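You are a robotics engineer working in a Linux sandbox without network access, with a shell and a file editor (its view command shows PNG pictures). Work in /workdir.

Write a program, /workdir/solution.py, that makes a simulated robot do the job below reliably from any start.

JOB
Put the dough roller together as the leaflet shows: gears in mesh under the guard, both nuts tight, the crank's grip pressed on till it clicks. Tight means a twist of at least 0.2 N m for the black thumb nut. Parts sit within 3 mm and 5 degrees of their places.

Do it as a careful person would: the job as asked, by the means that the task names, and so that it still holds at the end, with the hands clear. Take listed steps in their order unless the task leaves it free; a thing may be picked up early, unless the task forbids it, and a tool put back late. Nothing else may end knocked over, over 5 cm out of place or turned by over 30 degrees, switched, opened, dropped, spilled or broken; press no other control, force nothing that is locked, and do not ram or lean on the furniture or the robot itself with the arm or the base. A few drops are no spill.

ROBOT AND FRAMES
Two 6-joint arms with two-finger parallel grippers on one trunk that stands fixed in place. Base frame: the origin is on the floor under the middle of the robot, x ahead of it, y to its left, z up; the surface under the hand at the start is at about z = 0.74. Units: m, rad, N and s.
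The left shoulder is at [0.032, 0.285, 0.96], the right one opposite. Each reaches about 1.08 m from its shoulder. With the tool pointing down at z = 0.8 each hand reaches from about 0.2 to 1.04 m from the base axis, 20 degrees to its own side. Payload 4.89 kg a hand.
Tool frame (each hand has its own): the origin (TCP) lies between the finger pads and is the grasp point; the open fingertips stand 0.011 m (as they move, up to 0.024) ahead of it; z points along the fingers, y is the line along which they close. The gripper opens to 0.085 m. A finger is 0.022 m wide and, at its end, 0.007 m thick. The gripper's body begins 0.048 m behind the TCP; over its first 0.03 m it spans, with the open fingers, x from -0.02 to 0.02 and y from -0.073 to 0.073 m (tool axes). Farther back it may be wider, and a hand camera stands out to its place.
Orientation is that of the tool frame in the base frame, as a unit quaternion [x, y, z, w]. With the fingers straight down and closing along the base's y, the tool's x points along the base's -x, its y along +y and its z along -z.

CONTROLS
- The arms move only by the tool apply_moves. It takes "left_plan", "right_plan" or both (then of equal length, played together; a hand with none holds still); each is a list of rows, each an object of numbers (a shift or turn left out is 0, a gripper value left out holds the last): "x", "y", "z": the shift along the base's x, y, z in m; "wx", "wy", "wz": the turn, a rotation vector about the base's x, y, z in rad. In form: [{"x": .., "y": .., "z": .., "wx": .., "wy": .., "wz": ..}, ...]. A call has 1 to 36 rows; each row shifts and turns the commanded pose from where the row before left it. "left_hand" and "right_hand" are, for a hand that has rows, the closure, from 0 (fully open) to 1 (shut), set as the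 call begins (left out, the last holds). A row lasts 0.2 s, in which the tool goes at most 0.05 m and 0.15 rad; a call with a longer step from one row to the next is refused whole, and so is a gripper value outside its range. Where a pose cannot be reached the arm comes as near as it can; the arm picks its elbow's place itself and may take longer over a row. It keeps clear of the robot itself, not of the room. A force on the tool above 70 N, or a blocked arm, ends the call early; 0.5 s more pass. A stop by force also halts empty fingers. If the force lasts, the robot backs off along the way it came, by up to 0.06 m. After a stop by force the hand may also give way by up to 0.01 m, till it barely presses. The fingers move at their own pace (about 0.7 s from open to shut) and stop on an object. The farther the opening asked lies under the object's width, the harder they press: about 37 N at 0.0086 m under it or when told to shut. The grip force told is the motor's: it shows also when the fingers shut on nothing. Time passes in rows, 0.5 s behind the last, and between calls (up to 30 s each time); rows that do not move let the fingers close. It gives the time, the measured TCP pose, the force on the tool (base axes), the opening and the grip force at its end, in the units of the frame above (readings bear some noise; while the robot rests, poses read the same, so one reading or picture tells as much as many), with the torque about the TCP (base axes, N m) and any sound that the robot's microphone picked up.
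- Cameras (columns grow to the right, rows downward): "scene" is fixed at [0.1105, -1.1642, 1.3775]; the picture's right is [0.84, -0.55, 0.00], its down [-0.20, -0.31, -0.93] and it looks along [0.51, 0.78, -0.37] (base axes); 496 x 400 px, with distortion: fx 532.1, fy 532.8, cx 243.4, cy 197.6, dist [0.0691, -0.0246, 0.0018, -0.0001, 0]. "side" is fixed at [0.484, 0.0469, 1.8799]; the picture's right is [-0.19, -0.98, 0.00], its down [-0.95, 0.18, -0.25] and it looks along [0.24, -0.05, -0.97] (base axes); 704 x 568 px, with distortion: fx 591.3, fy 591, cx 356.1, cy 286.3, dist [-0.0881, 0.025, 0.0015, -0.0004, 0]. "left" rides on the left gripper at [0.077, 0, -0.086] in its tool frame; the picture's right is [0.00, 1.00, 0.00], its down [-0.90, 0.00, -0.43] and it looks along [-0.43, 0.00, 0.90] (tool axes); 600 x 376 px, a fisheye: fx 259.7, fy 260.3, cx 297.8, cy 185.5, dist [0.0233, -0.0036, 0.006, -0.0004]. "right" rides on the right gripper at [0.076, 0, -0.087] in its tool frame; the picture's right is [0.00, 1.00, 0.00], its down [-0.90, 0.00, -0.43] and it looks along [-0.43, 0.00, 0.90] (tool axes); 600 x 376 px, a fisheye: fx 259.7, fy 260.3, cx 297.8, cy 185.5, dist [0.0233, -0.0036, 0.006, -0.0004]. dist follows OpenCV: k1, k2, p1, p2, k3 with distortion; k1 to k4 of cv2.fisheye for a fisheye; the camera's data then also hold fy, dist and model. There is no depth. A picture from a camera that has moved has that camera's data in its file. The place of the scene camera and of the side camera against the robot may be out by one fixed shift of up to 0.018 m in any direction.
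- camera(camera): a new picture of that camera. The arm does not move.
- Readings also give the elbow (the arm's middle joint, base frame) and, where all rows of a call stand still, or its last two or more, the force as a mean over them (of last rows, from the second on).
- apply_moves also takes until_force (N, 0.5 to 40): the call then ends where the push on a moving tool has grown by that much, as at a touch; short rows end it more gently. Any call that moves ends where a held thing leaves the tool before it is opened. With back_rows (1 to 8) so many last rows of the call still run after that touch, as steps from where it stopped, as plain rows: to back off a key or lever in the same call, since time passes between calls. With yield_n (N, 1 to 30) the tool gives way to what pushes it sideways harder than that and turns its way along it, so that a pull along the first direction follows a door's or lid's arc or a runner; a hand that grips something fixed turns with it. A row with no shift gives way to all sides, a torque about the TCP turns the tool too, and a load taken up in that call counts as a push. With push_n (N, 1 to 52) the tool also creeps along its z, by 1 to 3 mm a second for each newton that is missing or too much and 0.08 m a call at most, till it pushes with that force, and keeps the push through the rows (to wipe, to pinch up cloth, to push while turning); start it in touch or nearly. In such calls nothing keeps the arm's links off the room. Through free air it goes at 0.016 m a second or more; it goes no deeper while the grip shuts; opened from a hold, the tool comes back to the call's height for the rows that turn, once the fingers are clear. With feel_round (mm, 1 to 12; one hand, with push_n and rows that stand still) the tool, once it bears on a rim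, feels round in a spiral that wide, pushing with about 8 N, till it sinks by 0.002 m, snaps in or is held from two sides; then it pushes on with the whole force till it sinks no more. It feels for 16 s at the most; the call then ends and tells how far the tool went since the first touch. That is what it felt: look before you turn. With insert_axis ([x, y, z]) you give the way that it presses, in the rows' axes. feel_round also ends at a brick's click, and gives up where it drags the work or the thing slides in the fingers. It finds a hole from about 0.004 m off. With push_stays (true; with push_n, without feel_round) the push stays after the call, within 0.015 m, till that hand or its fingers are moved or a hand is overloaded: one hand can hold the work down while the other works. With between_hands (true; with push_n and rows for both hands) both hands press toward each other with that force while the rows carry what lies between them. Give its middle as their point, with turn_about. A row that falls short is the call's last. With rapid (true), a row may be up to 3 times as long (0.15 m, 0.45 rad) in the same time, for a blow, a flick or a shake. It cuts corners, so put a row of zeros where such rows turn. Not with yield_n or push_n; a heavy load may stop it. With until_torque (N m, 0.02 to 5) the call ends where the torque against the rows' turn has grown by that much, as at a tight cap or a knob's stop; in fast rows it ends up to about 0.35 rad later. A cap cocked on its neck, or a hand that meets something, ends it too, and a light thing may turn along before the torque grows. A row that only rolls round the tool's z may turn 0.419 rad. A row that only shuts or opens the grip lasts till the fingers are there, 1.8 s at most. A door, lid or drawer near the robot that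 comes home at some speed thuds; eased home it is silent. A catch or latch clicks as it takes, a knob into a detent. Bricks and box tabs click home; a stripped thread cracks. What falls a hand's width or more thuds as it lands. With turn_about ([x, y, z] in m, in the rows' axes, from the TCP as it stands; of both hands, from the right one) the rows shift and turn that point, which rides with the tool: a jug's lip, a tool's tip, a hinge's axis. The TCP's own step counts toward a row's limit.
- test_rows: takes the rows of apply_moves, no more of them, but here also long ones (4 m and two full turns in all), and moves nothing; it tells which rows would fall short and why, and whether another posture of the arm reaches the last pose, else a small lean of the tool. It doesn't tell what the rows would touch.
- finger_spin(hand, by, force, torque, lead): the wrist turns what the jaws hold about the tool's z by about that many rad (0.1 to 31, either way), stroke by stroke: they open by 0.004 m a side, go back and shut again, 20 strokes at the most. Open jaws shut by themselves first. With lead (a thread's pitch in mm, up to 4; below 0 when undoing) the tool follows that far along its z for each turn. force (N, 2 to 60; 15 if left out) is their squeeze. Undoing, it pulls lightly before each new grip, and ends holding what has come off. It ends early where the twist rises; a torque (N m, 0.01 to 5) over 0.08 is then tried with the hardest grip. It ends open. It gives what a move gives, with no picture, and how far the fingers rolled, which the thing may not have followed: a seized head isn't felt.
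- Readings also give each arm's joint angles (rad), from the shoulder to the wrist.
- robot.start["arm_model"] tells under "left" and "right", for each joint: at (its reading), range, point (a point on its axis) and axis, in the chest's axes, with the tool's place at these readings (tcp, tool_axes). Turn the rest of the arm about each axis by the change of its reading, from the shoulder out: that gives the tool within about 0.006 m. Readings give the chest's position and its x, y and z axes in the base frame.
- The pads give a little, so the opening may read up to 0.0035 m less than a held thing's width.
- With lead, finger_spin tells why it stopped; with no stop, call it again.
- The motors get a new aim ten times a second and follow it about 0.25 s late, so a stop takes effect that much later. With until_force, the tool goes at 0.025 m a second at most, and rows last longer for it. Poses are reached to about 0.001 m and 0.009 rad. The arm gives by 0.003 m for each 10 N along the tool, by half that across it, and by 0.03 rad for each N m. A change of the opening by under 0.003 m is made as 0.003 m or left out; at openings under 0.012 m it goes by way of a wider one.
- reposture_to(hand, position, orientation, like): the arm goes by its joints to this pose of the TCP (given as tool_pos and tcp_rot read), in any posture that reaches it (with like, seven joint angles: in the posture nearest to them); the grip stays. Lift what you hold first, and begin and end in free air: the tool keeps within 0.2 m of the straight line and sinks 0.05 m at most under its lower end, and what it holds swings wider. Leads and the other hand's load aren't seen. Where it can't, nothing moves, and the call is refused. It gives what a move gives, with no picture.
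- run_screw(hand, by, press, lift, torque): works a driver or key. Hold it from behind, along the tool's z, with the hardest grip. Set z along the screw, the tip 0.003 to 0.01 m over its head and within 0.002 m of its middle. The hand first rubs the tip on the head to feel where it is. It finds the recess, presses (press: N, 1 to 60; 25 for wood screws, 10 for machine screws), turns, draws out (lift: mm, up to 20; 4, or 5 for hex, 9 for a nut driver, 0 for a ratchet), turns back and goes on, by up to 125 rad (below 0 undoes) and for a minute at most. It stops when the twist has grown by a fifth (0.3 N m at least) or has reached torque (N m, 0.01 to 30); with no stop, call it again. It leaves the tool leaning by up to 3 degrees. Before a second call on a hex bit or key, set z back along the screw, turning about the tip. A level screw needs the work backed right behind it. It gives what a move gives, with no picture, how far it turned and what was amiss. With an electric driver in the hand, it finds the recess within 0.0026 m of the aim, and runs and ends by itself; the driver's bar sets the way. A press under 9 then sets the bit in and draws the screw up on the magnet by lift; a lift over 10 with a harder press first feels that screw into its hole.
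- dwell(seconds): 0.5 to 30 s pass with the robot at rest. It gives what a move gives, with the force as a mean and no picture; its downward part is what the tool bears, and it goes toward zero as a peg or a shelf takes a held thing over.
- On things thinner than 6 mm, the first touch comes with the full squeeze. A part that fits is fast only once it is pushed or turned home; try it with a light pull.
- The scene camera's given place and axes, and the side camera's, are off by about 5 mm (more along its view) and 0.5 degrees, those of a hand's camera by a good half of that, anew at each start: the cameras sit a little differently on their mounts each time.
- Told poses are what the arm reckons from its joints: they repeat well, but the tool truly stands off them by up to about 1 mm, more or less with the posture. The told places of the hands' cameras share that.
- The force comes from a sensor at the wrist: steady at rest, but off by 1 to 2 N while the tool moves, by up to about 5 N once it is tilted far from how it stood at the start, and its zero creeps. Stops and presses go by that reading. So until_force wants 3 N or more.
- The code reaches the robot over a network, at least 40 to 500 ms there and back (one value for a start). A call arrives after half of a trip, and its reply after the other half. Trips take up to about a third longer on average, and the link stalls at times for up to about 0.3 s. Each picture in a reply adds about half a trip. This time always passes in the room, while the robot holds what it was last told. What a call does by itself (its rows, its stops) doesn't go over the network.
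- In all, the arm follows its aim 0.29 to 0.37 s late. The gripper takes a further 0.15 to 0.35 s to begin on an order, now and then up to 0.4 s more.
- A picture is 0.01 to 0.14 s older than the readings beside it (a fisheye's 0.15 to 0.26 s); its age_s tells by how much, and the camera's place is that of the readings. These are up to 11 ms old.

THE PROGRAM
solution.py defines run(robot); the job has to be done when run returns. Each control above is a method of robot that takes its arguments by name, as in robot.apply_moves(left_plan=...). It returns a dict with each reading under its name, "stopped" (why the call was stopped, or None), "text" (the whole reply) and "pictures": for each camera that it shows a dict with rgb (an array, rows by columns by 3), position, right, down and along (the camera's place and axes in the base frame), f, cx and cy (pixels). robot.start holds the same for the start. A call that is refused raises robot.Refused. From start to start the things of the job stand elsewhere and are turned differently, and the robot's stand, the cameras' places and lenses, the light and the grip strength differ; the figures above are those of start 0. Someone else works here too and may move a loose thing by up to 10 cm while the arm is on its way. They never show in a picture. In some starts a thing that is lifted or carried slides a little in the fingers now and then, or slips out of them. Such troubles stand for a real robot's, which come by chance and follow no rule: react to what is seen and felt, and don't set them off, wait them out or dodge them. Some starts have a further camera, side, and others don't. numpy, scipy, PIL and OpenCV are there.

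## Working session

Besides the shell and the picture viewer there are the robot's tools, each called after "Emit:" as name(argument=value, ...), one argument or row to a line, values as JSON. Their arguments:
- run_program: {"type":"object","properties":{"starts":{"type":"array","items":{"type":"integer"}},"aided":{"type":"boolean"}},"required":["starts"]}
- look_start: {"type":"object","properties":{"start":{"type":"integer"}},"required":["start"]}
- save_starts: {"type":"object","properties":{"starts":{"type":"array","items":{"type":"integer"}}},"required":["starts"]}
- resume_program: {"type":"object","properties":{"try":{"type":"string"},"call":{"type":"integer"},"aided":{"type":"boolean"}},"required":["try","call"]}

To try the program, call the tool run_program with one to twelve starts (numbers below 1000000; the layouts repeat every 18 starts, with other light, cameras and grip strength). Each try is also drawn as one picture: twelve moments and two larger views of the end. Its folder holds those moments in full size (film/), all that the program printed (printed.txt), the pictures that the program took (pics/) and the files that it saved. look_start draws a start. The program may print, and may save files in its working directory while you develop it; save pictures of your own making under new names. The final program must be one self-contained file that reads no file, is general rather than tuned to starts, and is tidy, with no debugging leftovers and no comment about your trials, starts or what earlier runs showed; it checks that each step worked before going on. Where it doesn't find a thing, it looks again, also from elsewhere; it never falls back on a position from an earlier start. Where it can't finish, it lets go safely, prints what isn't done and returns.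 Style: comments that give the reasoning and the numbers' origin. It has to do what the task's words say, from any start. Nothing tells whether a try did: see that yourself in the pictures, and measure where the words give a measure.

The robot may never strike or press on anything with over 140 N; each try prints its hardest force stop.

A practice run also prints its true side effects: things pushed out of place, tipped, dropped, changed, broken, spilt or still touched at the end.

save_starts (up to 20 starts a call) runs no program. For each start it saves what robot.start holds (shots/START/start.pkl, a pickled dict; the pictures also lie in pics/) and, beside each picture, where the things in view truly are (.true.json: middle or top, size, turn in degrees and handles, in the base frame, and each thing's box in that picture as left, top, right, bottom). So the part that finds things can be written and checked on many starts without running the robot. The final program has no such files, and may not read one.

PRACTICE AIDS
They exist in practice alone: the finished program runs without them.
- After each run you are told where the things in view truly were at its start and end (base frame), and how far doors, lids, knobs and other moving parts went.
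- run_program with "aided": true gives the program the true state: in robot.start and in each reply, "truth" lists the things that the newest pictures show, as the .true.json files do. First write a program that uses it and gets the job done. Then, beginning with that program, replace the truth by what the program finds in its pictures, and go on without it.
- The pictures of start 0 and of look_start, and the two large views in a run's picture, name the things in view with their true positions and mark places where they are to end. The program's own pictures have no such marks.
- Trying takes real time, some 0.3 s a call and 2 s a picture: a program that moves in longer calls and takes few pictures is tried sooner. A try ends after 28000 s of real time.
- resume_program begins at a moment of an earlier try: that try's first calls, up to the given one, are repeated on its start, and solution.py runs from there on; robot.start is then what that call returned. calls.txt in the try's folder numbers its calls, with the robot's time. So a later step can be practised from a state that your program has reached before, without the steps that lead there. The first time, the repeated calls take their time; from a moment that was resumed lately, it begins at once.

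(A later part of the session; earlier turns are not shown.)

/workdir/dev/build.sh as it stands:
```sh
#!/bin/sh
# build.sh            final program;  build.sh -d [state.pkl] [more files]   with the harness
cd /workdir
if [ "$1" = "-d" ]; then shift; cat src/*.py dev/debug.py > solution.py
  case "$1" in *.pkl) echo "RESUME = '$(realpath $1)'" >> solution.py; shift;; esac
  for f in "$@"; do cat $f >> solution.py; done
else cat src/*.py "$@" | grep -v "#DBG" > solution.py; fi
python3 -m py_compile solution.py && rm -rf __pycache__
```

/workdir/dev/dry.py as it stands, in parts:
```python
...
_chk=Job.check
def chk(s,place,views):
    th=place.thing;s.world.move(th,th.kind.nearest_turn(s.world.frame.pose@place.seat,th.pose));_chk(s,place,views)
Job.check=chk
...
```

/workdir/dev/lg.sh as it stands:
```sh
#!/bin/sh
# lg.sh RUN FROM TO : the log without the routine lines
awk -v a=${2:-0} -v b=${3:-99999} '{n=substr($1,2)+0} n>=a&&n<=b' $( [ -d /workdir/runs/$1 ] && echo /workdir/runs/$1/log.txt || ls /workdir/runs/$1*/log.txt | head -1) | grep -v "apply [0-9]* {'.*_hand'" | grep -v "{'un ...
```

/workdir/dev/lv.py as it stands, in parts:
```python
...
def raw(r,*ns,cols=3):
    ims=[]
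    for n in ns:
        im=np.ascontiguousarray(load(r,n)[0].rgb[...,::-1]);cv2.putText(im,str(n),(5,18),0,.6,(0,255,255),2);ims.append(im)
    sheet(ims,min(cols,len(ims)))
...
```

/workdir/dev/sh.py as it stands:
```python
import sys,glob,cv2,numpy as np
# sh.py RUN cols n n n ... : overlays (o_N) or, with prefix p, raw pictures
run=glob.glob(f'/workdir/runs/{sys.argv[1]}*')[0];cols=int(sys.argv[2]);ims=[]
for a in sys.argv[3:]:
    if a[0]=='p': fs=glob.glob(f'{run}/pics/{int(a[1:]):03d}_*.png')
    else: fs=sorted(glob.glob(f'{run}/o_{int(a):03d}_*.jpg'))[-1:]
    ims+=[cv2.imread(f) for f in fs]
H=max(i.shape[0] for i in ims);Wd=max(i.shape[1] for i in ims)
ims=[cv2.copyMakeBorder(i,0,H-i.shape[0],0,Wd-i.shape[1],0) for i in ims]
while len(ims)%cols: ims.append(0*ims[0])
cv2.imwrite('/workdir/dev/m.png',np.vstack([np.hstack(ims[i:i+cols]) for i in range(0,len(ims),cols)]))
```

```bash
cd /workdir/dev; sed -i 's/^def chk(s,place,views):/def chk(s,place,views,**k):/; s/_chk(s,place,views)$/_chk(s,place,views,**k)/' dry.py; (python3 dry.py 0 1 2 3 4 5 6 7 8 > dry_a.txt 2>&1 &  python3 dry.py 9 10 11 12 13 14 15 16 17 > dry_b.txt 2>&1; wait); cut -c1-40 dry_a.txt dry_b.txt; grep -o "FAIL.*\|NOHOLD\|NOSIDE" dry_a.txt dry_b.txt; cd ..; dev/build.sh -d
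```

```text
0 319 110 906s cpu19 gri:l4>4 fra:l10 fr
1 261 94 725s cpu14 rol:l8>8 blo:r0>0 bl
2 305 106 863s cpu20 rol:l8>8 blo:r0>0 b
3 318 108 857s cpu25 fra:l10 fra:r0 rol:
4 303 106 863s cpu17 rol:l8>8 blo:l0>0 b
5 286 100 777s cpu18 fra:l10 fra:r10 rol
6 315 108 889s cpu16 fra:l10 fra:r30 rol
7 276 98 778s cpu17 rol:l8>8 blo:l0>0 bl
8 279 98 788s cpu17 rol:l8>8 blo:l0>0 bl
9 280 98 781s cpu19 rol:l8>8 blo:l0>0 bl
10 283 100 771s cpu14 fra:l10 fra:r0 rol
11 272 98 759s cpu15 rol:l0>0 blo:r0>0 b
12 321 108 905s cpu18 fra:l20 fra:r20 ro
13 300 104 848s cpu19 fra:l10 fra:r0 rol
14 272 98 746s cpu15 rol:l8>8 blo:r0>0 b
15 269 98 738s cpu14 rol:l0>0 blo:r0>0 b
16 260 94 713s cpu16 rol:l8>8 blo:r0>0 b
17 324 108 872s cpu19 fra:l0 fra:r10 rol
```

Emit:
run_program(
  starts=[29,30,36,37,38,39,40,41],
)

```text
start 29: the program ran to its end; ended at 2042 s after 602 calls; force stops 0; side effects: none; picture: runs/021_start29/film.png
truly, at the start (base frame, m): blue roller frame middle [0.792, -0.007, 0.833], turned -94.0 degrees; long drive roller middle [0.843, 0.329, 0.769], turned 51.0 degrees; short top roller middle [0.91, 0.299, 0.769], turned 53.0 degrees; top plate middle [0.755, -0.265, 0.76], turned -90.0 degrees; red gear guard middle [0.734, -0.541, 0.813], turned 91.0 degrees; bronze bearing block middle [0.605, -0.035, 0.758], turned 7.0 degrees; black keeper block middle [0.645, -0.191, 0.753], turned 178.0 degrees; white dough table middle [0.998, -0.205, 0.798], turned 166.0 degrees; bronze bearing block middle [0.592, -0.355, 0.758], turned -121.0 degrees; black keeper block middle [0.692, -0.484, 0.753], turned 169.0 degrees; white dough table middle [0.944, -0.364, 0.798], turned -24.0 degrees; roller crank middle [0.731, 0.2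, 0.76], turned -113.0 degrees; black thumb nut middle [0.82, 0.169, 0.747], turned 22.0 degrees; black thumb nut middle [0.574, 0.045, 0.747], turned 171.0 degrees; walnut crank grip middle [0.655, 0.17, 0.751], turned -82.0 degrees; beech parts board middle [0.755, -0.31, 0.754], turned -90.0 degrees
truly, at the end (base frame, m): blue roller frame middle [0.791, -0.007, 0.833], turned -94.0 degrees; long drive roller middle [0.793, 0.011, 0.838], turned 176.0 degrees; short top roller middle [0.792, 0.001, 0.874], turned -4.0 degrees; top plate middle [0.793, 0.01, 0.911], turned -94.0 degrees; red gear guard middle [0.785, -0.098, 0.828], turned -94.0 degrees; bronze bearing block middle [0.798, 0.091, 0.863], turned -94.0 degrees; black keeper block middle [0.787, -0.073, 0.894], turned -94.0 degrees; white dough table middle [0.732, 0.013, 0.813], turned 86.0 degrees; bronze bearing block middle [0.787, -0.073, 0.863], turned -94.0 degrees; black keeper block middle [0.798, 0.09, 0.894], turned -94.0 degrees; white dough table middle [0.852, 0.006, 0.813], turned 86.0 degrees; roller crank middle [0.798, 0.124, 0.805], turned -3.0 degrees; black thumb nut middle [0.818, 0.09, 0.922], turned -72.0 degrees; black thumb nut middle [0.767, -0.071, 0.922], turned -168.0 degrees; walnut crank grip middle [0.797, 0.141, 0.77], turned 176.0 degrees
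The dough roller is put together.
calls 602 setbacks ['stopped in row 6 (left hand): the held thing left ']

start 30: the program ran to its end; ended at 2063 s after 572 calls; force stops 0; side effects: dr nut0 on the floor; picture: runs/021_start30/film.png
truly, at the start (base frame, m): blue roller frame middle [0.751, 0.099, 0.833], turned 163.0 degrees; long drive roller middle [0.852, 0.413, 0.769], turned 56.0 degrees; short top roller middle [0.922, 0.39, 0.769], turned 59.0 degrees; top plate middle [0.821, -0.173, 0.76], turned -86.0 degrees; red gear guard middle [0.719, -0.335, 0.751], turned 60.0 degrees; bronze bearing block middle [0.554, 0.169, 0.758], turned 82.0 degrees; black keeper block middle [0.732, -0.156, 0.753], turned 63.0 degrees; white dough table middle [0.957, -0.039, 0.798], turned 105.0 degrees; bronze bearing block middle [0.625, -0.385, 0.758], turned 91.0 degrees; black keeper block middle [0.644, -0.264, 0.753], turned -80.0 degrees; white dough table middle [0.957, -0.26, 0.798], turned -73.0 degrees; roller crank middle [0.687, 0.41, 0.76], turned 177.0 degrees; black thumb nut middle [0.74, 0.315, 0.747], turned -110.0 degrees; black thumb nut middle [0.578, 0.439, 0.747], turned -66.0 degrees; walnut crank grip middle [0.749, 0.5, 0.751], turned -108.0 degrees; beech parts board middle [0.824, -0.218, 0.754], turned -86.0 degrees
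truly, at the end (base frame, m): blue roller frame middle [0.688, 0.103, 0.833], turned 90.0 degrees; long drive roller middle [0.688, 0.083, 0.838], turned 180.0 degrees; short top roller middle [0.687, 0.095, 0.874], turned -1.0 degrees; top plate middle [0.687, 0.087, 0.911], turned 90.0 degrees; red gear guard middle [0.688, 0.194, 0.828], turned 90.0 degrees; bronze bearing block middle [0.688, 0.169, 0.863], turned 90.0 degrees; black keeper block middle [0.688, 0.169, 0.894], turned 89.0 degrees; white dough table middle [0.957, -0.039, 0.798], turned 105.0 degrees; bronze bearing block middle [0.687, 0.005, 0.863], turned 90.0 degrees; black keeper block middle [0.687, 0.005, 0.894], turned -91.0 degrees; white dough table middle [0.957, -0.26, 0.798], turned -73.0 degrees; roller crank middle [0.687, 0.41, 0.76], turned 177.0 degrees; black thumb nut middle [0.981, 2.121, 0.007], turned 133.0 degrees; black thumb nut middle [0.578, 0.439, 0.747], turned -66.0 degrees; walnut crank grip middle [0.747, 0.501, 0.751], turned -176.0 degrees
Stopped: the thumb nut cannot be put out of the way. Not done: thumb nut at the gears' end, thumb nut at the crank's end, dough table, dough table, crank, crank's grip.
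calls 572 setbacks ['the frame did not get to its site', 'stopped in row 8 (left hand): the held thing left ', 'the thumb nut cannot be put out of the way', 'the thumb nut cannot be put out of the way', 'the thumb nut cannot be put out of the way', 'the thumb nut cannot be put out of the way', 'the thumb nut cannot be put out of the way', 'the thumb nut cannot be put out of the way', 'the thumb nut cannot be put out of the way', 'the thumb nut cannot be put out of the way', 'the thumb nut cannot be put out of the way']

start 36: the program ran to its end; ended at 2491 s after 722 calls; force stops 0; side effects: none; picture: runs/021_start36/film.png
truly, at the start (base frame, m): blue roller frame middle [0.799, 0.034, 0.833], turned -1.0 degrees; long drive roller middle [0.77, 0.283, 0.769], turned 64.0 degrees; short top roller middle [0.842, 0.27, 0.769], turned 67.0 degrees; top plate middle [0.711, -0.354, 0.76], turned -95.0 degrees; red gear guard middle [0.906, -0.511, 0.813], turned -80.0 degrees; bronze bearing block middle [0.593, -0.309, 0.758], turned -124.0 degrees; black keeper block middle [0.605, -0.22, 0.753], turned 166.0 degrees; white dough table middle [0.859, -0.218, 0.798], turned -93.0 degrees; bronze bearing block middle [0.683, -0.113, 0.758], turned -99.0 degrees; black keeper block middle [0.881, -0.387, 0.753], turned -50.0 degrees; white dough table middle [1.008, -0.308, 0.798], turned 37.0 degrees; roller crank middle [0.581, 0.243, 0.76], turned 114.0 degrees; black thumb nut middle [0.915, 0.297, 0.747], turned -135.0 degrees; black thumb nut middle [0.66, 0.212, 0.747], turned -103.0 degrees; walnut crank grip middle [0.619, 0.106, 0.751], turned 172.0 degrees; beech parts board middle [0.707, -0.399, 0.754], turned -95.0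 degrees
truly, at the end (base frame, m): blue roller frame middle [0.756, 0.004, 0.833], turned -41.0 degrees; long drive roller middle [0.741, 0.017, 0.838], turned 49.0 degrees; short top roller middle [0.752, 0.008, 0.874], turned -131.0 degrees; top plate middle [0.744, 0.016, 0.911], turned -41.0 degrees; red gear guard middle [0.825, -0.055, 0.828], turned -41.0 degrees; bronze bearing block middle [0.807, -0.039, 0.863], turned -41.0 degrees; black keeper block middle [0.807, -0.039, 0.894], turned 139.0 degrees; white dough table middle [0.783, 0.06, 0.813], turned 139.0 degrees; bronze bearing block middle [0.682, 0.068, 0.863], turned 139.0 degrees; black keeper block middle [0.682, 0.068, 0.894], turned -40.0 degrees; white dough table middle [0.705, -0.03, 0.813], turned 140.0 degrees; roller crank middle [0.649, 0.152, 0.751], turned -20.0 degrees; black thumb nut middle [0.793, -0.054, 0.922], turned -87.0 degrees; black thumb nut middle [0.695, 0.083, 0.922], turned -31.0 degrees; walnut crank grip middle [0.644, 0.092, 0.751], turned -129.0 degrees
Stopped: stopped in row 8 (left hand): the force on the tool changed by as much as was asked; the commanded pose now lies on the row's line, as far along as the tool got. Not done: crank's grip.
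calls 722 setbacks ['the crank grip has slipped', 'the crank grip does not sit at its place', 'no hand can bring the crank grip to its place', 'stopped in row 8 (left hand): the force on the too', 'stopped in row 8 (left hand): the force on the too', 'no hand can bring the crank grip to its place', 'stopped in row 8 (left hand): the force on the too', 'stopped in row 9 (left hand): the force on the too', 'stopped in row 8 (left hand): the force on the too', 'stopped in row 8 (left hand): the force on the too']

start 37: the program ran to its end; ended at 1965 s after 569 calls; force stops 0; side effects: none; picture: runs/021_start37/film.png
truly, at the start (base frame, m): blue roller frame middle [0.667, 0.027, 0.833], turned 2.0 degrees; long drive roller middle [0.666, 0.283, 0.769], turned 57.0 degrees; short top roller middle [0.735, 0.261, 0.769], turned 60.0 degrees; top plate middle [0.651, -0.32, 0.76], turned -89.0 degrees; red gear guard middle [0.446, -0.421, 0.813], turned -140.0 degrees; bronze bearing block middle [0.783, -0.167, 0.758], turned 173.0 degrees; black keeper block middle [0.448, -0.117, 0.753], turned 26.0 degrees; white dough table middle [0.881, -0.167, 0.798], turned 38.0 degrees; bronze bearing block middle [0.536, -0.177, 0.758], turned 126.0 degrees; black keeper block middle [0.441, -0.221, 0.753], turned 39.0 degrees; white dough table middle [0.901, -0.451, 0.798], turned -95.0 degrees; roller crank middle [0.566, 0.401, 0.76], turned -79.0 degrees; black thumb nut middle [0.509, 0.289, 0.747], turned 2.0 degrees; black thumb nut middle [0.594, 0.309, 0.747], turned 175.0 degrees; walnut crank grip middle [0.518, 0.217, 0.751], turned 108.0 degrees; beech parts board middle [0.701, 0.275, 0.748], turned -98.0 degrees
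truly, at the end (base frame, m): blue roller frame middle [0.667, 0.027, 0.833], turned 2.0 degrees; long drive roller middle [0.649, 0.026, 0.838], turned 92.0 degrees; short top roller middle [0.66, 0.026, 0.874], turned -88.0 degrees; top plate middle [0.652, 0.026, 0.911], turned 2.0 degrees; red gear guard middle [0.758, 0.03, 0.828], turned 2.0 degrees; bronze bearing block middle [0.569, 0.023, 0.863], turned 2.0 degrees; black keeper block middle [0.733, 0.029, 0.894], turned 3.0 degrees; white dough table middle [0.649, 0.086, 0.813], turned 3.0 degrees; bronze bearing block middle [0.734, 0.029, 0.863], turned 2.0 degrees; black keeper block middle [0.57, 0.023, 0.894], turned 2.0 degrees; white dough table middle [0.654, -0.034, 0.813], turned 2.0 degrees; roller crank middle [0.537, 0.022, 0.805], turned -89.0 degrees; black thumb nut middle [0.568, 0.043, 0.922], turned -2.0 degrees; black thumb nut middle [0.734, 0.009, 0.922], turned -100.0 degrees; walnut crank grip middle [0.519, 0.022, 0.77], turned 93.0 degrees
The dough roller is put together.
calls 569 setbacks []

start 38: the program ran to its end; ended at 2611 s after 786 calls; force stops 0; side effects: none; picture: runs/021_start38/film.png
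truly, at the start (base frame, m): blue roller frame middle [0.759, 0.041, 0.833], turned 94.0 degrees; long drive roller middle [0.803, 0.351, 0.769], turned 77.0 degrees; short top roller middle [0.876, 0.354, 0.769], turned 79.0 degrees; top plate middle [0.708, -0.291, 0.76], turned -88.0 degrees; red gear guard middle [0.833, -0.284, 0.813], turned 73.0 degrees; bronze bearing block middle [0.616, -0.198, 0.758], turned -82.0 degrees; black keeper block middle [0.605, -0.448, 0.753], turned -86.0 degrees; white dough table middle [0.981, 0.029, 0.798], turned -2.0 degrees; bronze bearing block middle [0.907, -0.066, 0.758], turned 129.0 degrees; black keeper block middle [0.947, -0.252, 0.753], turned 159.0 degrees; white dough table middle [0.965, -0.432, 0.798], turned 175.0 degrees; roller crank middle [0.583, 0.047, 0.76], turned 82.0 degrees; black thumb nut middle [0.595, 0.127, 0.747], turned -31.0 degrees; black thumb nut middle [0.63, 0.379, 0.747], turned 173.0 degrees; walnut crank grip middle [0.565, 0.221, 0.751], turned -9.0 degrees; beech parts board middle [0.71, -0.336, 0.754], turned -88.0 degrees
truly, at the end (base frame, m): blue roller frame middle [0.759, 0.041, 0.833], turned 94.0 degrees; long drive roller middle [0.76, 0.023, 0.838], turned -176.0 degrees; short top roller middle [0.759, 0.033, 0.874], turned 4.0 degrees; top plate middle [0.761, 0.025, 0.911], turned 94.0 degrees; red gear guard middle [0.753, 0.131, 0.828], turned 94.0 degrees; bronze bearing block middle [0.755, 0.107, 0.863], turned -86.0 degrees; black keeper block middle [0.755, 0.107, 0.894], turned -87.0 degrees; white dough table middle [0.819, 0.029, 0.813], turned -86.0 degrees; bronze bearing block middle [0.765, -0.057, 0.863], turned 94.0 degrees; black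 keeper block middle [0.766, -0.057, 0.894], turned -86.0 degrees; white dough table middle [0.7, 0.022, 0.813], turned 94.0 degrees; roller crank middle [0.765, -0.09, 0.805], turned 3.0 degrees; black thumb nut middle [0.745, -0.058, 0.922], turned 163.0 degrees; black thumb nut middle [0.775, 0.108, 0.922], turned -159.0 degrees; walnut crank grip middle [0.764, -0.107, 0.77], turned 3.0 degrees
The dough roller is put together.
calls 786 setbacks ['stopped in row 7 (right hand): the held thing left']

start 39: the program ran to its end; ended at 2059 s after 600 calls; force stops 0; side effects: none; picture: runs/021_start39/film.png
truly, at the start (base frame, m): blue roller frame middle [0.822, 0.039, 0.833], turned 16.0 degrees; long drive roller middle [0.831, -0.222, 0.769], turned -105.0 degrees; short top roller middle [0.758, -0.223, 0.769], turned -102.0 degrees; top plate middle [0.795, 0.315, 0.76], turned 90.0 degrees; red gear guard middle [0.865, 0.269, 0.813], turned 163.0 degrees; bronze bearing block middle [0.558, 0.315, 0.758], turned 137.0 degrees; black keeper block middle [0.884, 0.564, 0.753], turned 1.0 degrees; white dough table middle [0.567, 0.093, 0.798], turned -123.0 degrees; bronze bearing block middle [0.89, 0.486, 0.758], turned -15.0 degrees; black keeper block middle [0.628, 0.302, 0.753], turned 142.0 degrees; white dough table middle [0.63, 0.496, 0.798], turned -154.0 degrees; roller crank middle [0.641, -0.09, 0.76], turned -87.0 degrees; black thumb nut middle [0.788, -0.389, 0.747], turned 79.0 degrees; black thumb nut middle [0.985, -0.125, 0.747], turned 103.0 degrees; walnut crank grip middle [0.937, -0.415, 0.751], turned 149.0 degrees; leaflet middle [0.465, -0.244, 0.873], turned 87.0 degrees
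truly, at the end (base frame, m): blue roller frame middle [0.73, 0.07, 0.833], turned 76.0 degrees; long drive roller middle [0.725, 0.052, 0.838], turned 166.0 degrees; short top roller middle [0.729, 0.063, 0.874], turned 166.0 degrees; top plate middle [0.726, 0.055, 0.911], turned 76.0 degrees; red gear guard middle [0.752, 0.159, 0.828], turned 76.0 degrees; bronze bearing block middle [0.746, 0.134, 0.863], turned -104.0 degrees; black keeper block middle [0.746, 0.135, 0.894], turned 76.0 degrees; white dough table middle [0.785, 0.041, 0.813], turned -104.0 degrees; bronze bearing block middle [0.707, -0.025, 0.863], turned -104.0 degrees; black keeper block middle [0.707, -0.025, 0.894], turned -104.0 degrees; white dough table middle [0.668, 0.069, 0.813], turned -104.0 degrees; roller crank middle [0.698, -0.056, 0.805], turned -15.0 degrees; black thumb nut middle [0.765, 0.129, 0.922], turned -2.0 degrees; black thumb nut middle [0.687, -0.02, 0.922], turned -62.0 degrees; walnut crank grip middle [0.693, -0.073, 0.77], turned -14.0 degrees
The dough roller is put together.
calls 600 setbacks []

start 40: the program ran to its end; ended at 1923 s after 615 calls; force stops 0; side effects: none; picture: runs/021_start40/film.png
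truly, at the start (base frame, m): blue roller frame middle [0.84, 0.218, 0.833], turned 102.0 degrees; long drive roller middle [0.726, 0.489, 0.769], turned 87.0 degrees; short top roller middle [0.797, 0.505, 0.769], turned 90.0 degrees; top plate middle [0.768, -0.046, 0.76], turned -90.0 degrees; red gear guard middle [0.663, -0.003, 0.813], turned 174.0 degrees; bronze bearing block middle [0.58, -0.015, 0.758], turned 148.0 degrees; black keeper block middle [0.57, -0.115, 0.753], turned -114.0 degrees; white dough table middle [0.948, -0.221, 0.798], turned 103.0 degrees; bronze bearing block middle [0.687, 0.114, 0.758], turned 30.0 degrees; black keeper block middle [0.738, -0.274, 0.753], turned -99.0 degrees; white dough table middle [0.591, -0.292, 0.798], turned 102.0 degrees; roller crank middle [0.72, 0.687, 0.76], turned 47.0 degrees; black thumb nut middle [0.646, 0.258, 0.747], turned 51.0 degrees; black thumb nut middle [0.632, 0.415, 0.747], turned 86.0 degrees; walnut crank grip middle [0.565, 0.164, 0.751], turned 167.0 degrees; beech parts board middle [0.768, -0.091, 0.754], turned -90.0 degrees
truly, at the end (base frame, m): blue roller frame middle [0.84, 0.218, 0.833], turned 102.0 degrees; long drive roller middle [0.843, 0.2, 0.838], turned 12.0 degrees; short top roller middle [0.842, 0.211, 0.874], turned -168.0 degrees; top plate middle [0.843, 0.203, 0.911], turned -77.0 degrees; red gear guard middle [0.82, 0.307, 0.828], turned 102.0 degrees; bronze bearing block middle [0.861, 0.122, 0.863], turned -78.0 degrees; black keeper block middle [0.825, 0.283, 0.894], turned -78.0 degrees; white dough table middle [0.902, 0.216, 0.813], turned -78.0 degrees; bronze bearing block middle [0.826, 0.283, 0.863], turned 102.0 degrees; black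 keeper block middle [0.861, 0.122, 0.894], turned 102.0 degrees; white dough table middle [0.785, 0.189, 0.813], turned 103.0 degrees; roller crank middle [0.869, 0.091, 0.805], turned -167.0 degrees; black thumb nut middle [0.841, 0.118, 0.922], turned -16.0 degrees; black thumb nut middle [0.845, 0.287, 0.922], turned 123.0 degrees; walnut crank grip middle [0.873, 0.074, 0.77], turned -168.0 degrees
The dough roller is put together.
calls 615 setbacks []

start 41: the program ran to its end; ended at 2545 s after 696 calls; force stops 0; side effects: none; picture: runs/021_start41/film.png
truly, at the start (base frame, m): blue roller frame middle [0.549, 0.045, 0.833], turned -1.0 degrees; long drive roller middle [0.536, 0.402, 0.769], turned 72.0 degrees; short top roller middle [0.609, 0.399, 0.769], turned 75.0 degrees; top plate middle [0.46, -0.185, 0.76], turned -86.0 degrees; red gear guard middle [0.332, -0.357, 0.751], turned 177.0 degrees; bronze bearing block middle [0.336, -0.218, 0.758], turned -167.0 degrees; black keeper block middle [0.368, -0.271, 0.753], turned 178.0 degrees; white dough table middle [0.73, -0.286, 0.798], turned 169.0 degrees; bronze bearing block middle [0.643, -0.127, 0.758], turned -8.0 degrees; black keeper block middle [0.325, -0.139, 0.753], turned 19.0 degrees; white dough table middle [0.665, -0.443, 0.798], turned -40.0 degrees; roller crank middle [0.446, 0.489, 0.76], turned -76.0 degrees; black thumb nut middle [0.647, 0.183, 0.747], turned 95.0 degrees; black thumb nut middle [0.613, 0.259, 0.747], turned 163.0 degrees; walnut crank grip middle [0.691, 0.317, 0.751], turned -139.0 degrees; leaflet middle [0.836, 0.337, 0.873], turned -90.0 degrees
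truly, at the end (base frame, m): blue roller frame middle [0.547, 0.04, 0.833], turned -21.0 degrees; long drive roller middle [0.53, 0.047, 0.838], turned -111.0 degrees; short top roller middle [0.54, 0.042, 0.874], turned 70.0 degrees; top plate middle [0.532, 0.046, 0.911], turned -21.0 degrees; red gear guard middle [0.632, 0.008, 0.828], turned -20.0 degrees; bronze bearing block middle [0.455, 0.075, 0.863], turned -21.0 degrees; black keeper block middle [0.455, 0.075, 0.894], turned -21.0 degrees; white dough table middle [0.553, 0.102, 0.813], turned 159.0 degrees; bronze bearing block middle [0.609, 0.017, 0.863], turned 159.0 degrees; black keeper block middle [0.609, 0.018, 0.894], turned -21.0 degrees; white dough table middle [0.511, -0.01, 0.813], turned 160.0 degrees; roller crank middle [0.424, 0.084, 0.805], turned 70.0 degrees; black thumb nut middle [0.602, -0.002, 0.922], turned -156.0 degrees; black thumb nut middle [0.462, 0.094, 0.922], turned 137.0 degrees; walnut crank grip middle [0.407, 0.088, 0.77], turned -111.0 degrees
The dough roller is put together.
calls 696 setbacks ['stopped in row 15 (left hand): the held thing left', 'stopped in row 8 (right hand): the held thing left']
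```

```bash
cd /workdir; ls runs | tail -9; grep -E "SETBACK|SLID|FIND|found|SITE|ASIDE|END|REFUSED|  enter|STEP" runs/021_start30/log.txt | cut -c1-200 | head -70
```

```text
020_start34
021_start29
021_start30
021_start36
021_start37
021_start38
021_start39
021_start40
021_start41
[74] STEP arrange  t=232.3 cpu32
[74] SITE [-80. -60.   0.] [  -0.   -0. -110.] cpu12
[105] FIND AGAIN frame
[115]   found [17.32 -4.15 -0.05] [-0.04  0.07  0.17]
[115] SETBACK the frame did not get to its site < arrange _carry >
[119] STEP arrange  t=411.0 cpu49
[119] SITE [-100.    0.    0.] [ -0.   0. -70.] cpu9
[148] STEP do drive roller t=518.2 cpu59
[169]   enter [0. 0. 0. 0.] -0.3
[172] STEP do bronze block at the gears' end t=593.5 cpu63
[194]   enter [0. 0. 0. 0.] -0.3
[202] STEP do bronze block at the crank's end t=693.0 cpu67
[227]   enter [0. 0. 0. 0.] -0.6
[233] STEP do top roller t=795.4 cpu71
[260]   enter [0. 0. 0. 0.] 0.3
[263] STEP do keeper at the gears' end t=885.7 cpu75
[288]   enter [0. 0. 0. 0.] 0.1
[291] STEP do keeper at the crank's end t=978.6 cpu78
[312]   enter [0. 0. 0. 0.] -0.4
[315] STEP do guard t=1055.3 cpu81
[359]   enter [0. 0. 0. 0.] 0.8
[364] STEP do top plate t=1205.3 cpu86
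[387]   enter [0. 0. 0. 0.] 0.0
[390] STEP do thumb nut at the gears' end t=1284.3 cpu88
[403] SETBACK stopped in row 8 (left hand): the held thing left the tool; the commanded pose is now the measured one < do fill fit_in go >
[408] STEP do thumb nut at the gears' end t=1345.7 cpu89
[408] FIND AGAIN thumb nut
[418]   found [-161.45  128.13   -0.32] [ -2.67   2.68 -23.5 ]
[418] SET ASIDE thumb nut
[423] SETBACK the thumb nut cannot be put out of the way < do fill make_room set_aside >
[427] STEP do thumb nut at the gears' end t=1419.9 cpu107
[427] FIND AGAIN thumb nut
[439]   found [ 0.28  0.56 -0.49] [  3.2   -0.3  -15.93]
[439] SET ASIDE thumb nut
[443] SETBACK the thumb nut cannot be put out of the way < do fill make_room set_aside >
[447] STEP do thumb nut at the gears' end t=1505.2 cpu131
[447] FIND AGAIN thumb nut
[458]   found [-0.38 -0.45  0.72] [ -5.74   3.05 -87.26]
[458] SET ASIDE thumb nut
[463] SETBACK the thumb nut cannot be put out of the way < do fill make_room set_aside >
[467] STEP do thumb nut at the gears' end t=1592.7 cpu154
[467] FIND AGAIN thumb nut
[477]   found [ 0.3   0.42 -0.26] [  7.51  -5.49 118.49]
[477] SET ASIDE thumb nut
[481] SETBACK the thumb nut cannot be put out of the way < do fill make_room set_aside >
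[485] STEP do thumb nut at the gears' end t=1675.1 cpu180
[485] FIND AGAIN thumb nut
[495]   found [-0.2 -0.4  0. ] [-0.02 -0.08 76.05]
[495] SET ASIDE thumb nut
[499] SETBACK the thumb nut cannot be put out of the way < do fill make_room set_aside >
[503] STEP do thumb nut at the gears' end t=1753.8 cpu202
[503] FIND AGAIN thumb nut
[513]   found [-0.03  0.42 -0.39] [  -3.38    2.46 -107.72]
[513] SET ASIDE thumb nut
[517] SETBACK the thumb nut cannot be put out of the way < do fill make_room set_aside >
[521] STEP do thumb nut at the gears' end t=1831.0 cpu226
[521] FIND AGAIN thumb nut
[531]   found [ 0.32 -0.03  0.71] [ -4.15   3.75 -87.87]
[531] SET ASIDE thumb nut
[535] SETBACK the thumb nut cannot be put out of the way < do fill make_room set_aside >
[539] STEP do thumb nut at the gears' end t=1911.0 cpu249
[539] FIND AGAIN thumb nut
[549]   found [-0.22  0.12 -0.38] [  -6.16   10.4  -178.84]
[549] SET ASIDE thumb nut
[553] SETBACK the thumb nut cannot be put out of the way < do fill make_room set_aside >
[557] STEP do thumb nut at the gears' end t=1990.5 cpu272
[557] FIND AGAIN thumb nut
[567]   found [ 0.1  -0.05 -0.15] [  5.11  -6.19 119.43]
[567] SET ASIDE thumb nut
[571] SETBACK the thumb nut cannot be put out of the way < do fill make_room set_aside >
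```

```bash
cd /workdir; n=$(grep "STEP do crank " runs/021_start36/log.txt | head -1 | sed 's/\[\([0-9]*\)\].*/\1/'); dev/lg.sh 021_start36 $n 640 190 | grep -v "settle\|  crank -\| crank [0-9]"
```

```text
[461] frame q1.12 [-0.12 0.01 0.04] [-0. 0. -0.08]
[461] fitted dough table q1.30 [0.25 0.23 0.67] [0.37 0. 0.61] seat [ 0.25 -59.77 14.67]
[461] STEP do crank t=1669.6 cpu100
[464] frame q0.99 [ 0.18 -0.37 -0.02] [ 0.03 -0.01 0.01]
[467] frame q1.15 [ 0.85 0.96 -0.37] [-0.04 0.01 -0.03]
[469] frame q1.10 [-0.34 -0.76 0.13] [ 0. -0. -0.1]
[469] hexagon roll 7.5
[473] measure crank [471, 473] True q1.14 lead105 [-0.26 -0.09 0.03] [ 0.01 -0.01 0.37]
[473] grab left crank lean30 w23.9 play9 [2. 0. 9.54]
[476] measure crank [476] True q1.31 lead90 [-0.71 -0.17 -0. ] [ 0.01 -0.01 0.27]
[483] frame q0.90 [-0.36 -0.04 0.17] [0.01 0. 0.04]
[483] HELD 1 53 54 [ 0.23 0.01 -0.31 0.07 -0.64 0.01] 0.8 0.81
[483] held q0.80 [ 0.21 -0.29 -0.37] [ 0.11 0.07 -0.68]
[486] frame q0.91 [-0.13 -0.28 -0.02] [ 0. -0. 0.04]
[486] HELD 1 53 53 [ 0.16 -0. -0.15 0.02 -0.51 -0.03] 0.76 0.76
[486] held q0.76 [ 0.08 0.05 -0.2 ] [ 0.22 -0.13 0.04]
[491] frame q0.96 [-0. 0.22 0.18] [-0.01 0. 0.03]
[491] HELD 1 63 62 [ 0.15 -0. -0.33 0.01 -0.15 0.01] 0.86 0.85
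[493] side 493 [ 117.87 -128.48 199.06] [-0.2 -0.25 0.61 0.01 0.02 0.01]
[493] HELD 2 89 90 [ 0. 0.01 -0. 0.04 0.01 -0.01] 0.76 0.76
[493] held q0.76 [ 0.08 -0.09 0.08] [-0.23 0.33 -0.06]
[496] . apply 29 {'uf': 8.0} t=1767.2 F[-0.4 0.8 1.2] M[0.04 0.19 0. ] w23.9 stopped in row 28 (left hand): FORCE
[496] enter [0. 0. 0. 0.] -1.1
[498] frame q0.92 [-0.1 0.15 -0.08] [0. 0. 0.02]
[498] crank roll 7.1
[502] frame q0.93 [ 0.53 0.12 -0.18] [ 0. -0. 0.05]
[502] crank -0.3 [-7.57 -6.16 -1.03 -1.06 1.56 5.09 9.19] [-38.2 -35.76 74.35 75.62 -27.49 -29.05 -35.37] 1.1406228562996275
[502] crank roll -1.1
[502] fitted crank q1.20 [-0.9 -0.52 -0.23] [ 0.23 -0.24 -0.43] seat [-95.9 -0.52 97.87]
[502] STEP do crank's grip t=1782.9 cpu106
[507] measure crank grip [505, 507] True q1.05 lead80 [-0.18 -0.14 -0.03] [-0. -0. 0.01]
[507] grab left crank grip lean4 w22.9 play9 [ 6. 0. 38.]
[510] measure crank grip [510] True q0.90 lead82 [ 0.16 0.21 -0.01] [-0. -0. -0.2]
[514] set_down left [576.07 215.87 748.92]
[516] HELD 1 133 195 SLID [ 0.87 0.16 -1.33 -0.03 20.73 0.05] 0.34 0.95
[516] held q0.95 [-0.26 0.17 -1.37] [-0.05 20.48 -0.02]
[518] . apply 22 {'uf': 5.0} t=1828.3 F[ 0.2 -1.5 1.4] M[0.11 0.07 0.05] w0.0 stopped in row 5 (left hand): the held thing left the tool; the commanded pose is now the measured one 
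[518] SETBACK the crank grip has slipped < do fill set_down >
[523] measure frame [521, 523] True q1.11 lead30 [ 0.05 -0.39 -0.22] [-0.09 0.03 -0.16]
[523] STEP do crank's grip t=1839.5 cpu110
[523] FIND AGAIN crank grip
[533] measure crank grip [531, 533] True q1.13 lead48 [-0.07 0.01 0.92] [-0.77 0.57 -0.14]
[533] found [-34.61 -18.79 -0.97] [-1.98 -4.81 -6.42]
[533] grab left crank grip lean11 w22.9 play9 [ 2.9 0. 37.22]
[537] measure crank grip [537] True q1.15 lead70 [-0.3 -0.41 0.18] [-0.55 0.39 0.09]
[543] frame q0.40 [0. 0. 0.] [-0. -0. -0.]
[543] HELD 1 128 128 [ 0.69 -0.03 -0.9 0.01 0.53 -0.01] 0.8 0.8
[543] held q0.80 [-0.53 0.28 -0.27] [-0.14 -0.48 -0.05]
[543] crank -0.8 [-11.7 -6.93 -3.21 0.19 1.9 5.1 8. ] [-51.92 -76.16 -75.85 -75.9 -73.78 -65.06 -63.85] 0.0
[543] crank roll -0.8
[548] frame q0.55 [0. 0. 0.] [-0. -0. -0.]
[548] HELD 1 128 129 [ 0.33 -0.02 -0.42 0.01 0.11 -0. ] 0.79 0.81
[550] side 550 [ 166.91 -199.86 187.22] [-1.02 0.63 0.21 0.01 -0.01 -0.03]
[550] HELD 2 159 161 [-0.17 -0.01 0.13 -0.01 -0.07 -0.03] 0.73 0.73
[550] held q0.73 [-0.3 0.05 0.21] [0.01 0.14 0.11]
[550] crank -0.8 [-11.01 -5.81 -4.12 -0.33 1.74 4.28 8.45] [-46.43 -69.55 -69.93 -56.96 -57.5 -58.15 -57.78] 0.0013620083784072895
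[550] crank roll -0.8
[554] . apply 36 {'uf': 8.0} t=1933.6 F[ 0.2 -0.2 -0.1] M[-0.01 0.02 0. ] w22.8 
[555] . apply 4 {'uf': 8.0} t=1935.2 F[ 0.5 0.3 -0.2] M[-0.07 0.04 0.01] w22.8 
[555] enter [0. 0. 0. 0.] -0.3
[559] frame q0.92 [0.2 0.09 0.48] [0.08 0.03 0.02]
[559] crank -0.8 [-9.08 -8.82 -3.3 -0.35 1.72 5.16 9.55] [-82.93 -82.31 -74.65 -63.72 -63.73 -72.3 -86.87] 0.028627708075040326
[559] crank roll -0.8
[559] fitted crank grip q0.10 [ 0.15 -0.2 0.1 ] [-0. 0.04 0.02] seat [-103.85 -1.18 30.2 ]
[562] frame q1.04 [-0.48 -0.24 -0.33] [0.01 0. 0.08]
[562] crank -0.8 [-9.37 -5.99 -5. -1.23 2.35 5.2 9.92] [-58.6 -45.55 -46.34 -31.08 -25.27 -28.76 -28.85] 0.1252963969120294
[562] crank roll -0.8
[562] fitted crank grip q0.25 [ 0.25 -0.12 -0.07] [ 0. 0.01 -0.08] seat [-103.75 -1.09 30.04]
[564] frame q1.14 [ 0.09 0.04 -0.25] [-0. -0.02 -0.01]
[564] crank -0.8 [-7.47 -7.13 -4.81 -1.54 1.81 6.39 9.28] [-21.69 -20.84 -24.67 -24.56 -34.87 -58.38 -61.07] 0.11561564296515403
[564] crank roll -0.8
[564] fitted crank grip q0.46 [-0.22 -0.64 0.13] [ 0. -0.02 -0.17] seat [-104.22 -1.62 30.24]
[566] frame q1.14 [0.31 0.28 0.32] [-0. 0.01 -0.07]
[566] crank -0.8 [-10.14 -7.45 -2.76 -2.12 2.4 8.31 8.48] [-96.28 -91.62 -78.51 -78.32 -74.67 -75.84 -75.91] 0.05359932724590602
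[566] crank roll -0.8
[566] fitted crank grip q0.18 [ 0.15 -0.61 -0.21] [-0. 0. 0.01] seat [-103.85 -1.59 29.89]
[568] frame q1.18 [ 0.28 -0.52 -0.12] [-0. -0.01 -0.01]
[568] crank -0.8 [-7.8 -7.57 -2.13 -1.49 4.09 4.33 10.65] [-44.79 -45.7 -53.34 -55.8 -62.4 -62.61 -75.2 ] 0.07366320467874977
[568] crank roll -0.8
[568] fitted crank grip q0.44 [-3.42 -1.37 0.28] [ 0. -0.03 -0. ] seat [-107.42 -2.35 30.38]
[568] SETBACK the crank grip does not sit at its place < do check >
[572] measure frame [570, 572] True q1.14 lead30 [ 0.08 0.95 -0.07] [ 0.03 0.03 -0.03]
[572] STEP do crank's grip t=1986.7 cpu130
[572] FIND AGAIN crank grip
[582] measure crank grip [580, 582] True q0.61 lead17 [ 0.15 0.22 -0.27] [0.05 0.04 0.05]
[582] found [ -5.33 -11.18 -13.91] [-28.85 19.42 -9.12]
[582] SETBACK no hand can bring the crank grip to its place < do fill make_room >
[586] measure frame [584, 586] True q1.13 lead30 [-0.27 -0.24 -0.01] [-0.05 -0. -0.06]
[586] STEP do crank's grip t=2048.7 cpu154
[586] FIND AGAIN crank grip
[596] measure crank grip [594, 596] True q0.78 lead20 [ 0.05 -0.48 -0.1 ] [-0.13 -0.11 -0.45]
[596] found [ 5.14 3.38 -8.27] [-5.03 21.26 8.03]
[596] grab left crank grip lean13 w22.9 play4 [ 5.8 0. 36.45]
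[599] measure crank grip [599] True q0.86 lead61 [-0.12 0.13 0.02] [-0.11 -0.14 0.11]
[601] . apply 11 {'uf': 7.0} t=2100.8 F[-0.5 -1.2 0.1] M[ 0.04 -0.1 0.03] w31.6 stopped in row 8 (left hand): FORCE
[602] SETBACK stopped in row 8 (left hand): FORCE
[607] measure frame [605, 607] True q1.10 lead30 [ 0.25 -0.33 -0.01] [ 0.05 -0.08 -0.04]
[607] STEP do crank's grip t=2114.2 cpu174
[607] FIND AGAIN crank grip
[617] measure crank grip [615, 617] True q0.72 lead19 [-0.13 -0.28 0.51] [-0.68 -0.81 -0.48]
[617] found [ 0.29 0.61 -0.34] [ 15.54 -12.81 -1.31]
[617] grab left crank grip lean11 w22.9 play9 [ 5.8 0. 36.45]
[620] measure crank grip [620] True q0.82 lead46 [-0.31 -0.57 0.35] [-0.21 -0.22 -0.43]
[622] . apply 11 {'uf': 7.0} t=2165.8 F[ 0.5 -1.6 0.6] M[0.12 0.01 0. ] w41.2 stopped in row 8 (left hand): FORCE
[623] SETBACK stopped in row 8 (left hand): FORCE
[628] measure frame [626, 628] True q1.08 lead30 [-0.05 0.03 -0. ] [-0. 0. -0.05]
[628] STEP do crank's grip t=2179.3 cpu193
[628] FIND AGAIN crank grip
[638] measure crank grip [636, 638] True q0.74 lead12 [-0.23 -0.39 0.62] [-0.6 -0.68 -0.51]
[638] found [-0.02 0.02 -0.3 ] [ 15.66 -12.49 -1.95]
[638] SETBACK no hand can bring the crank grip to its place < do fill make_room >
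```

```bash
cd /workdir; python3 dev/sh.py 021_start36 3 502 507 510 516 523 533 543 559 596; cp dev/m.png dev/m2.png; python3 - <<'EOF'
exec(open('/workdir/dev/lv.py').read())
raw('021_start36',502,505,507,510,521,523,cols=2)
EOF
```

```text
(no output)
```

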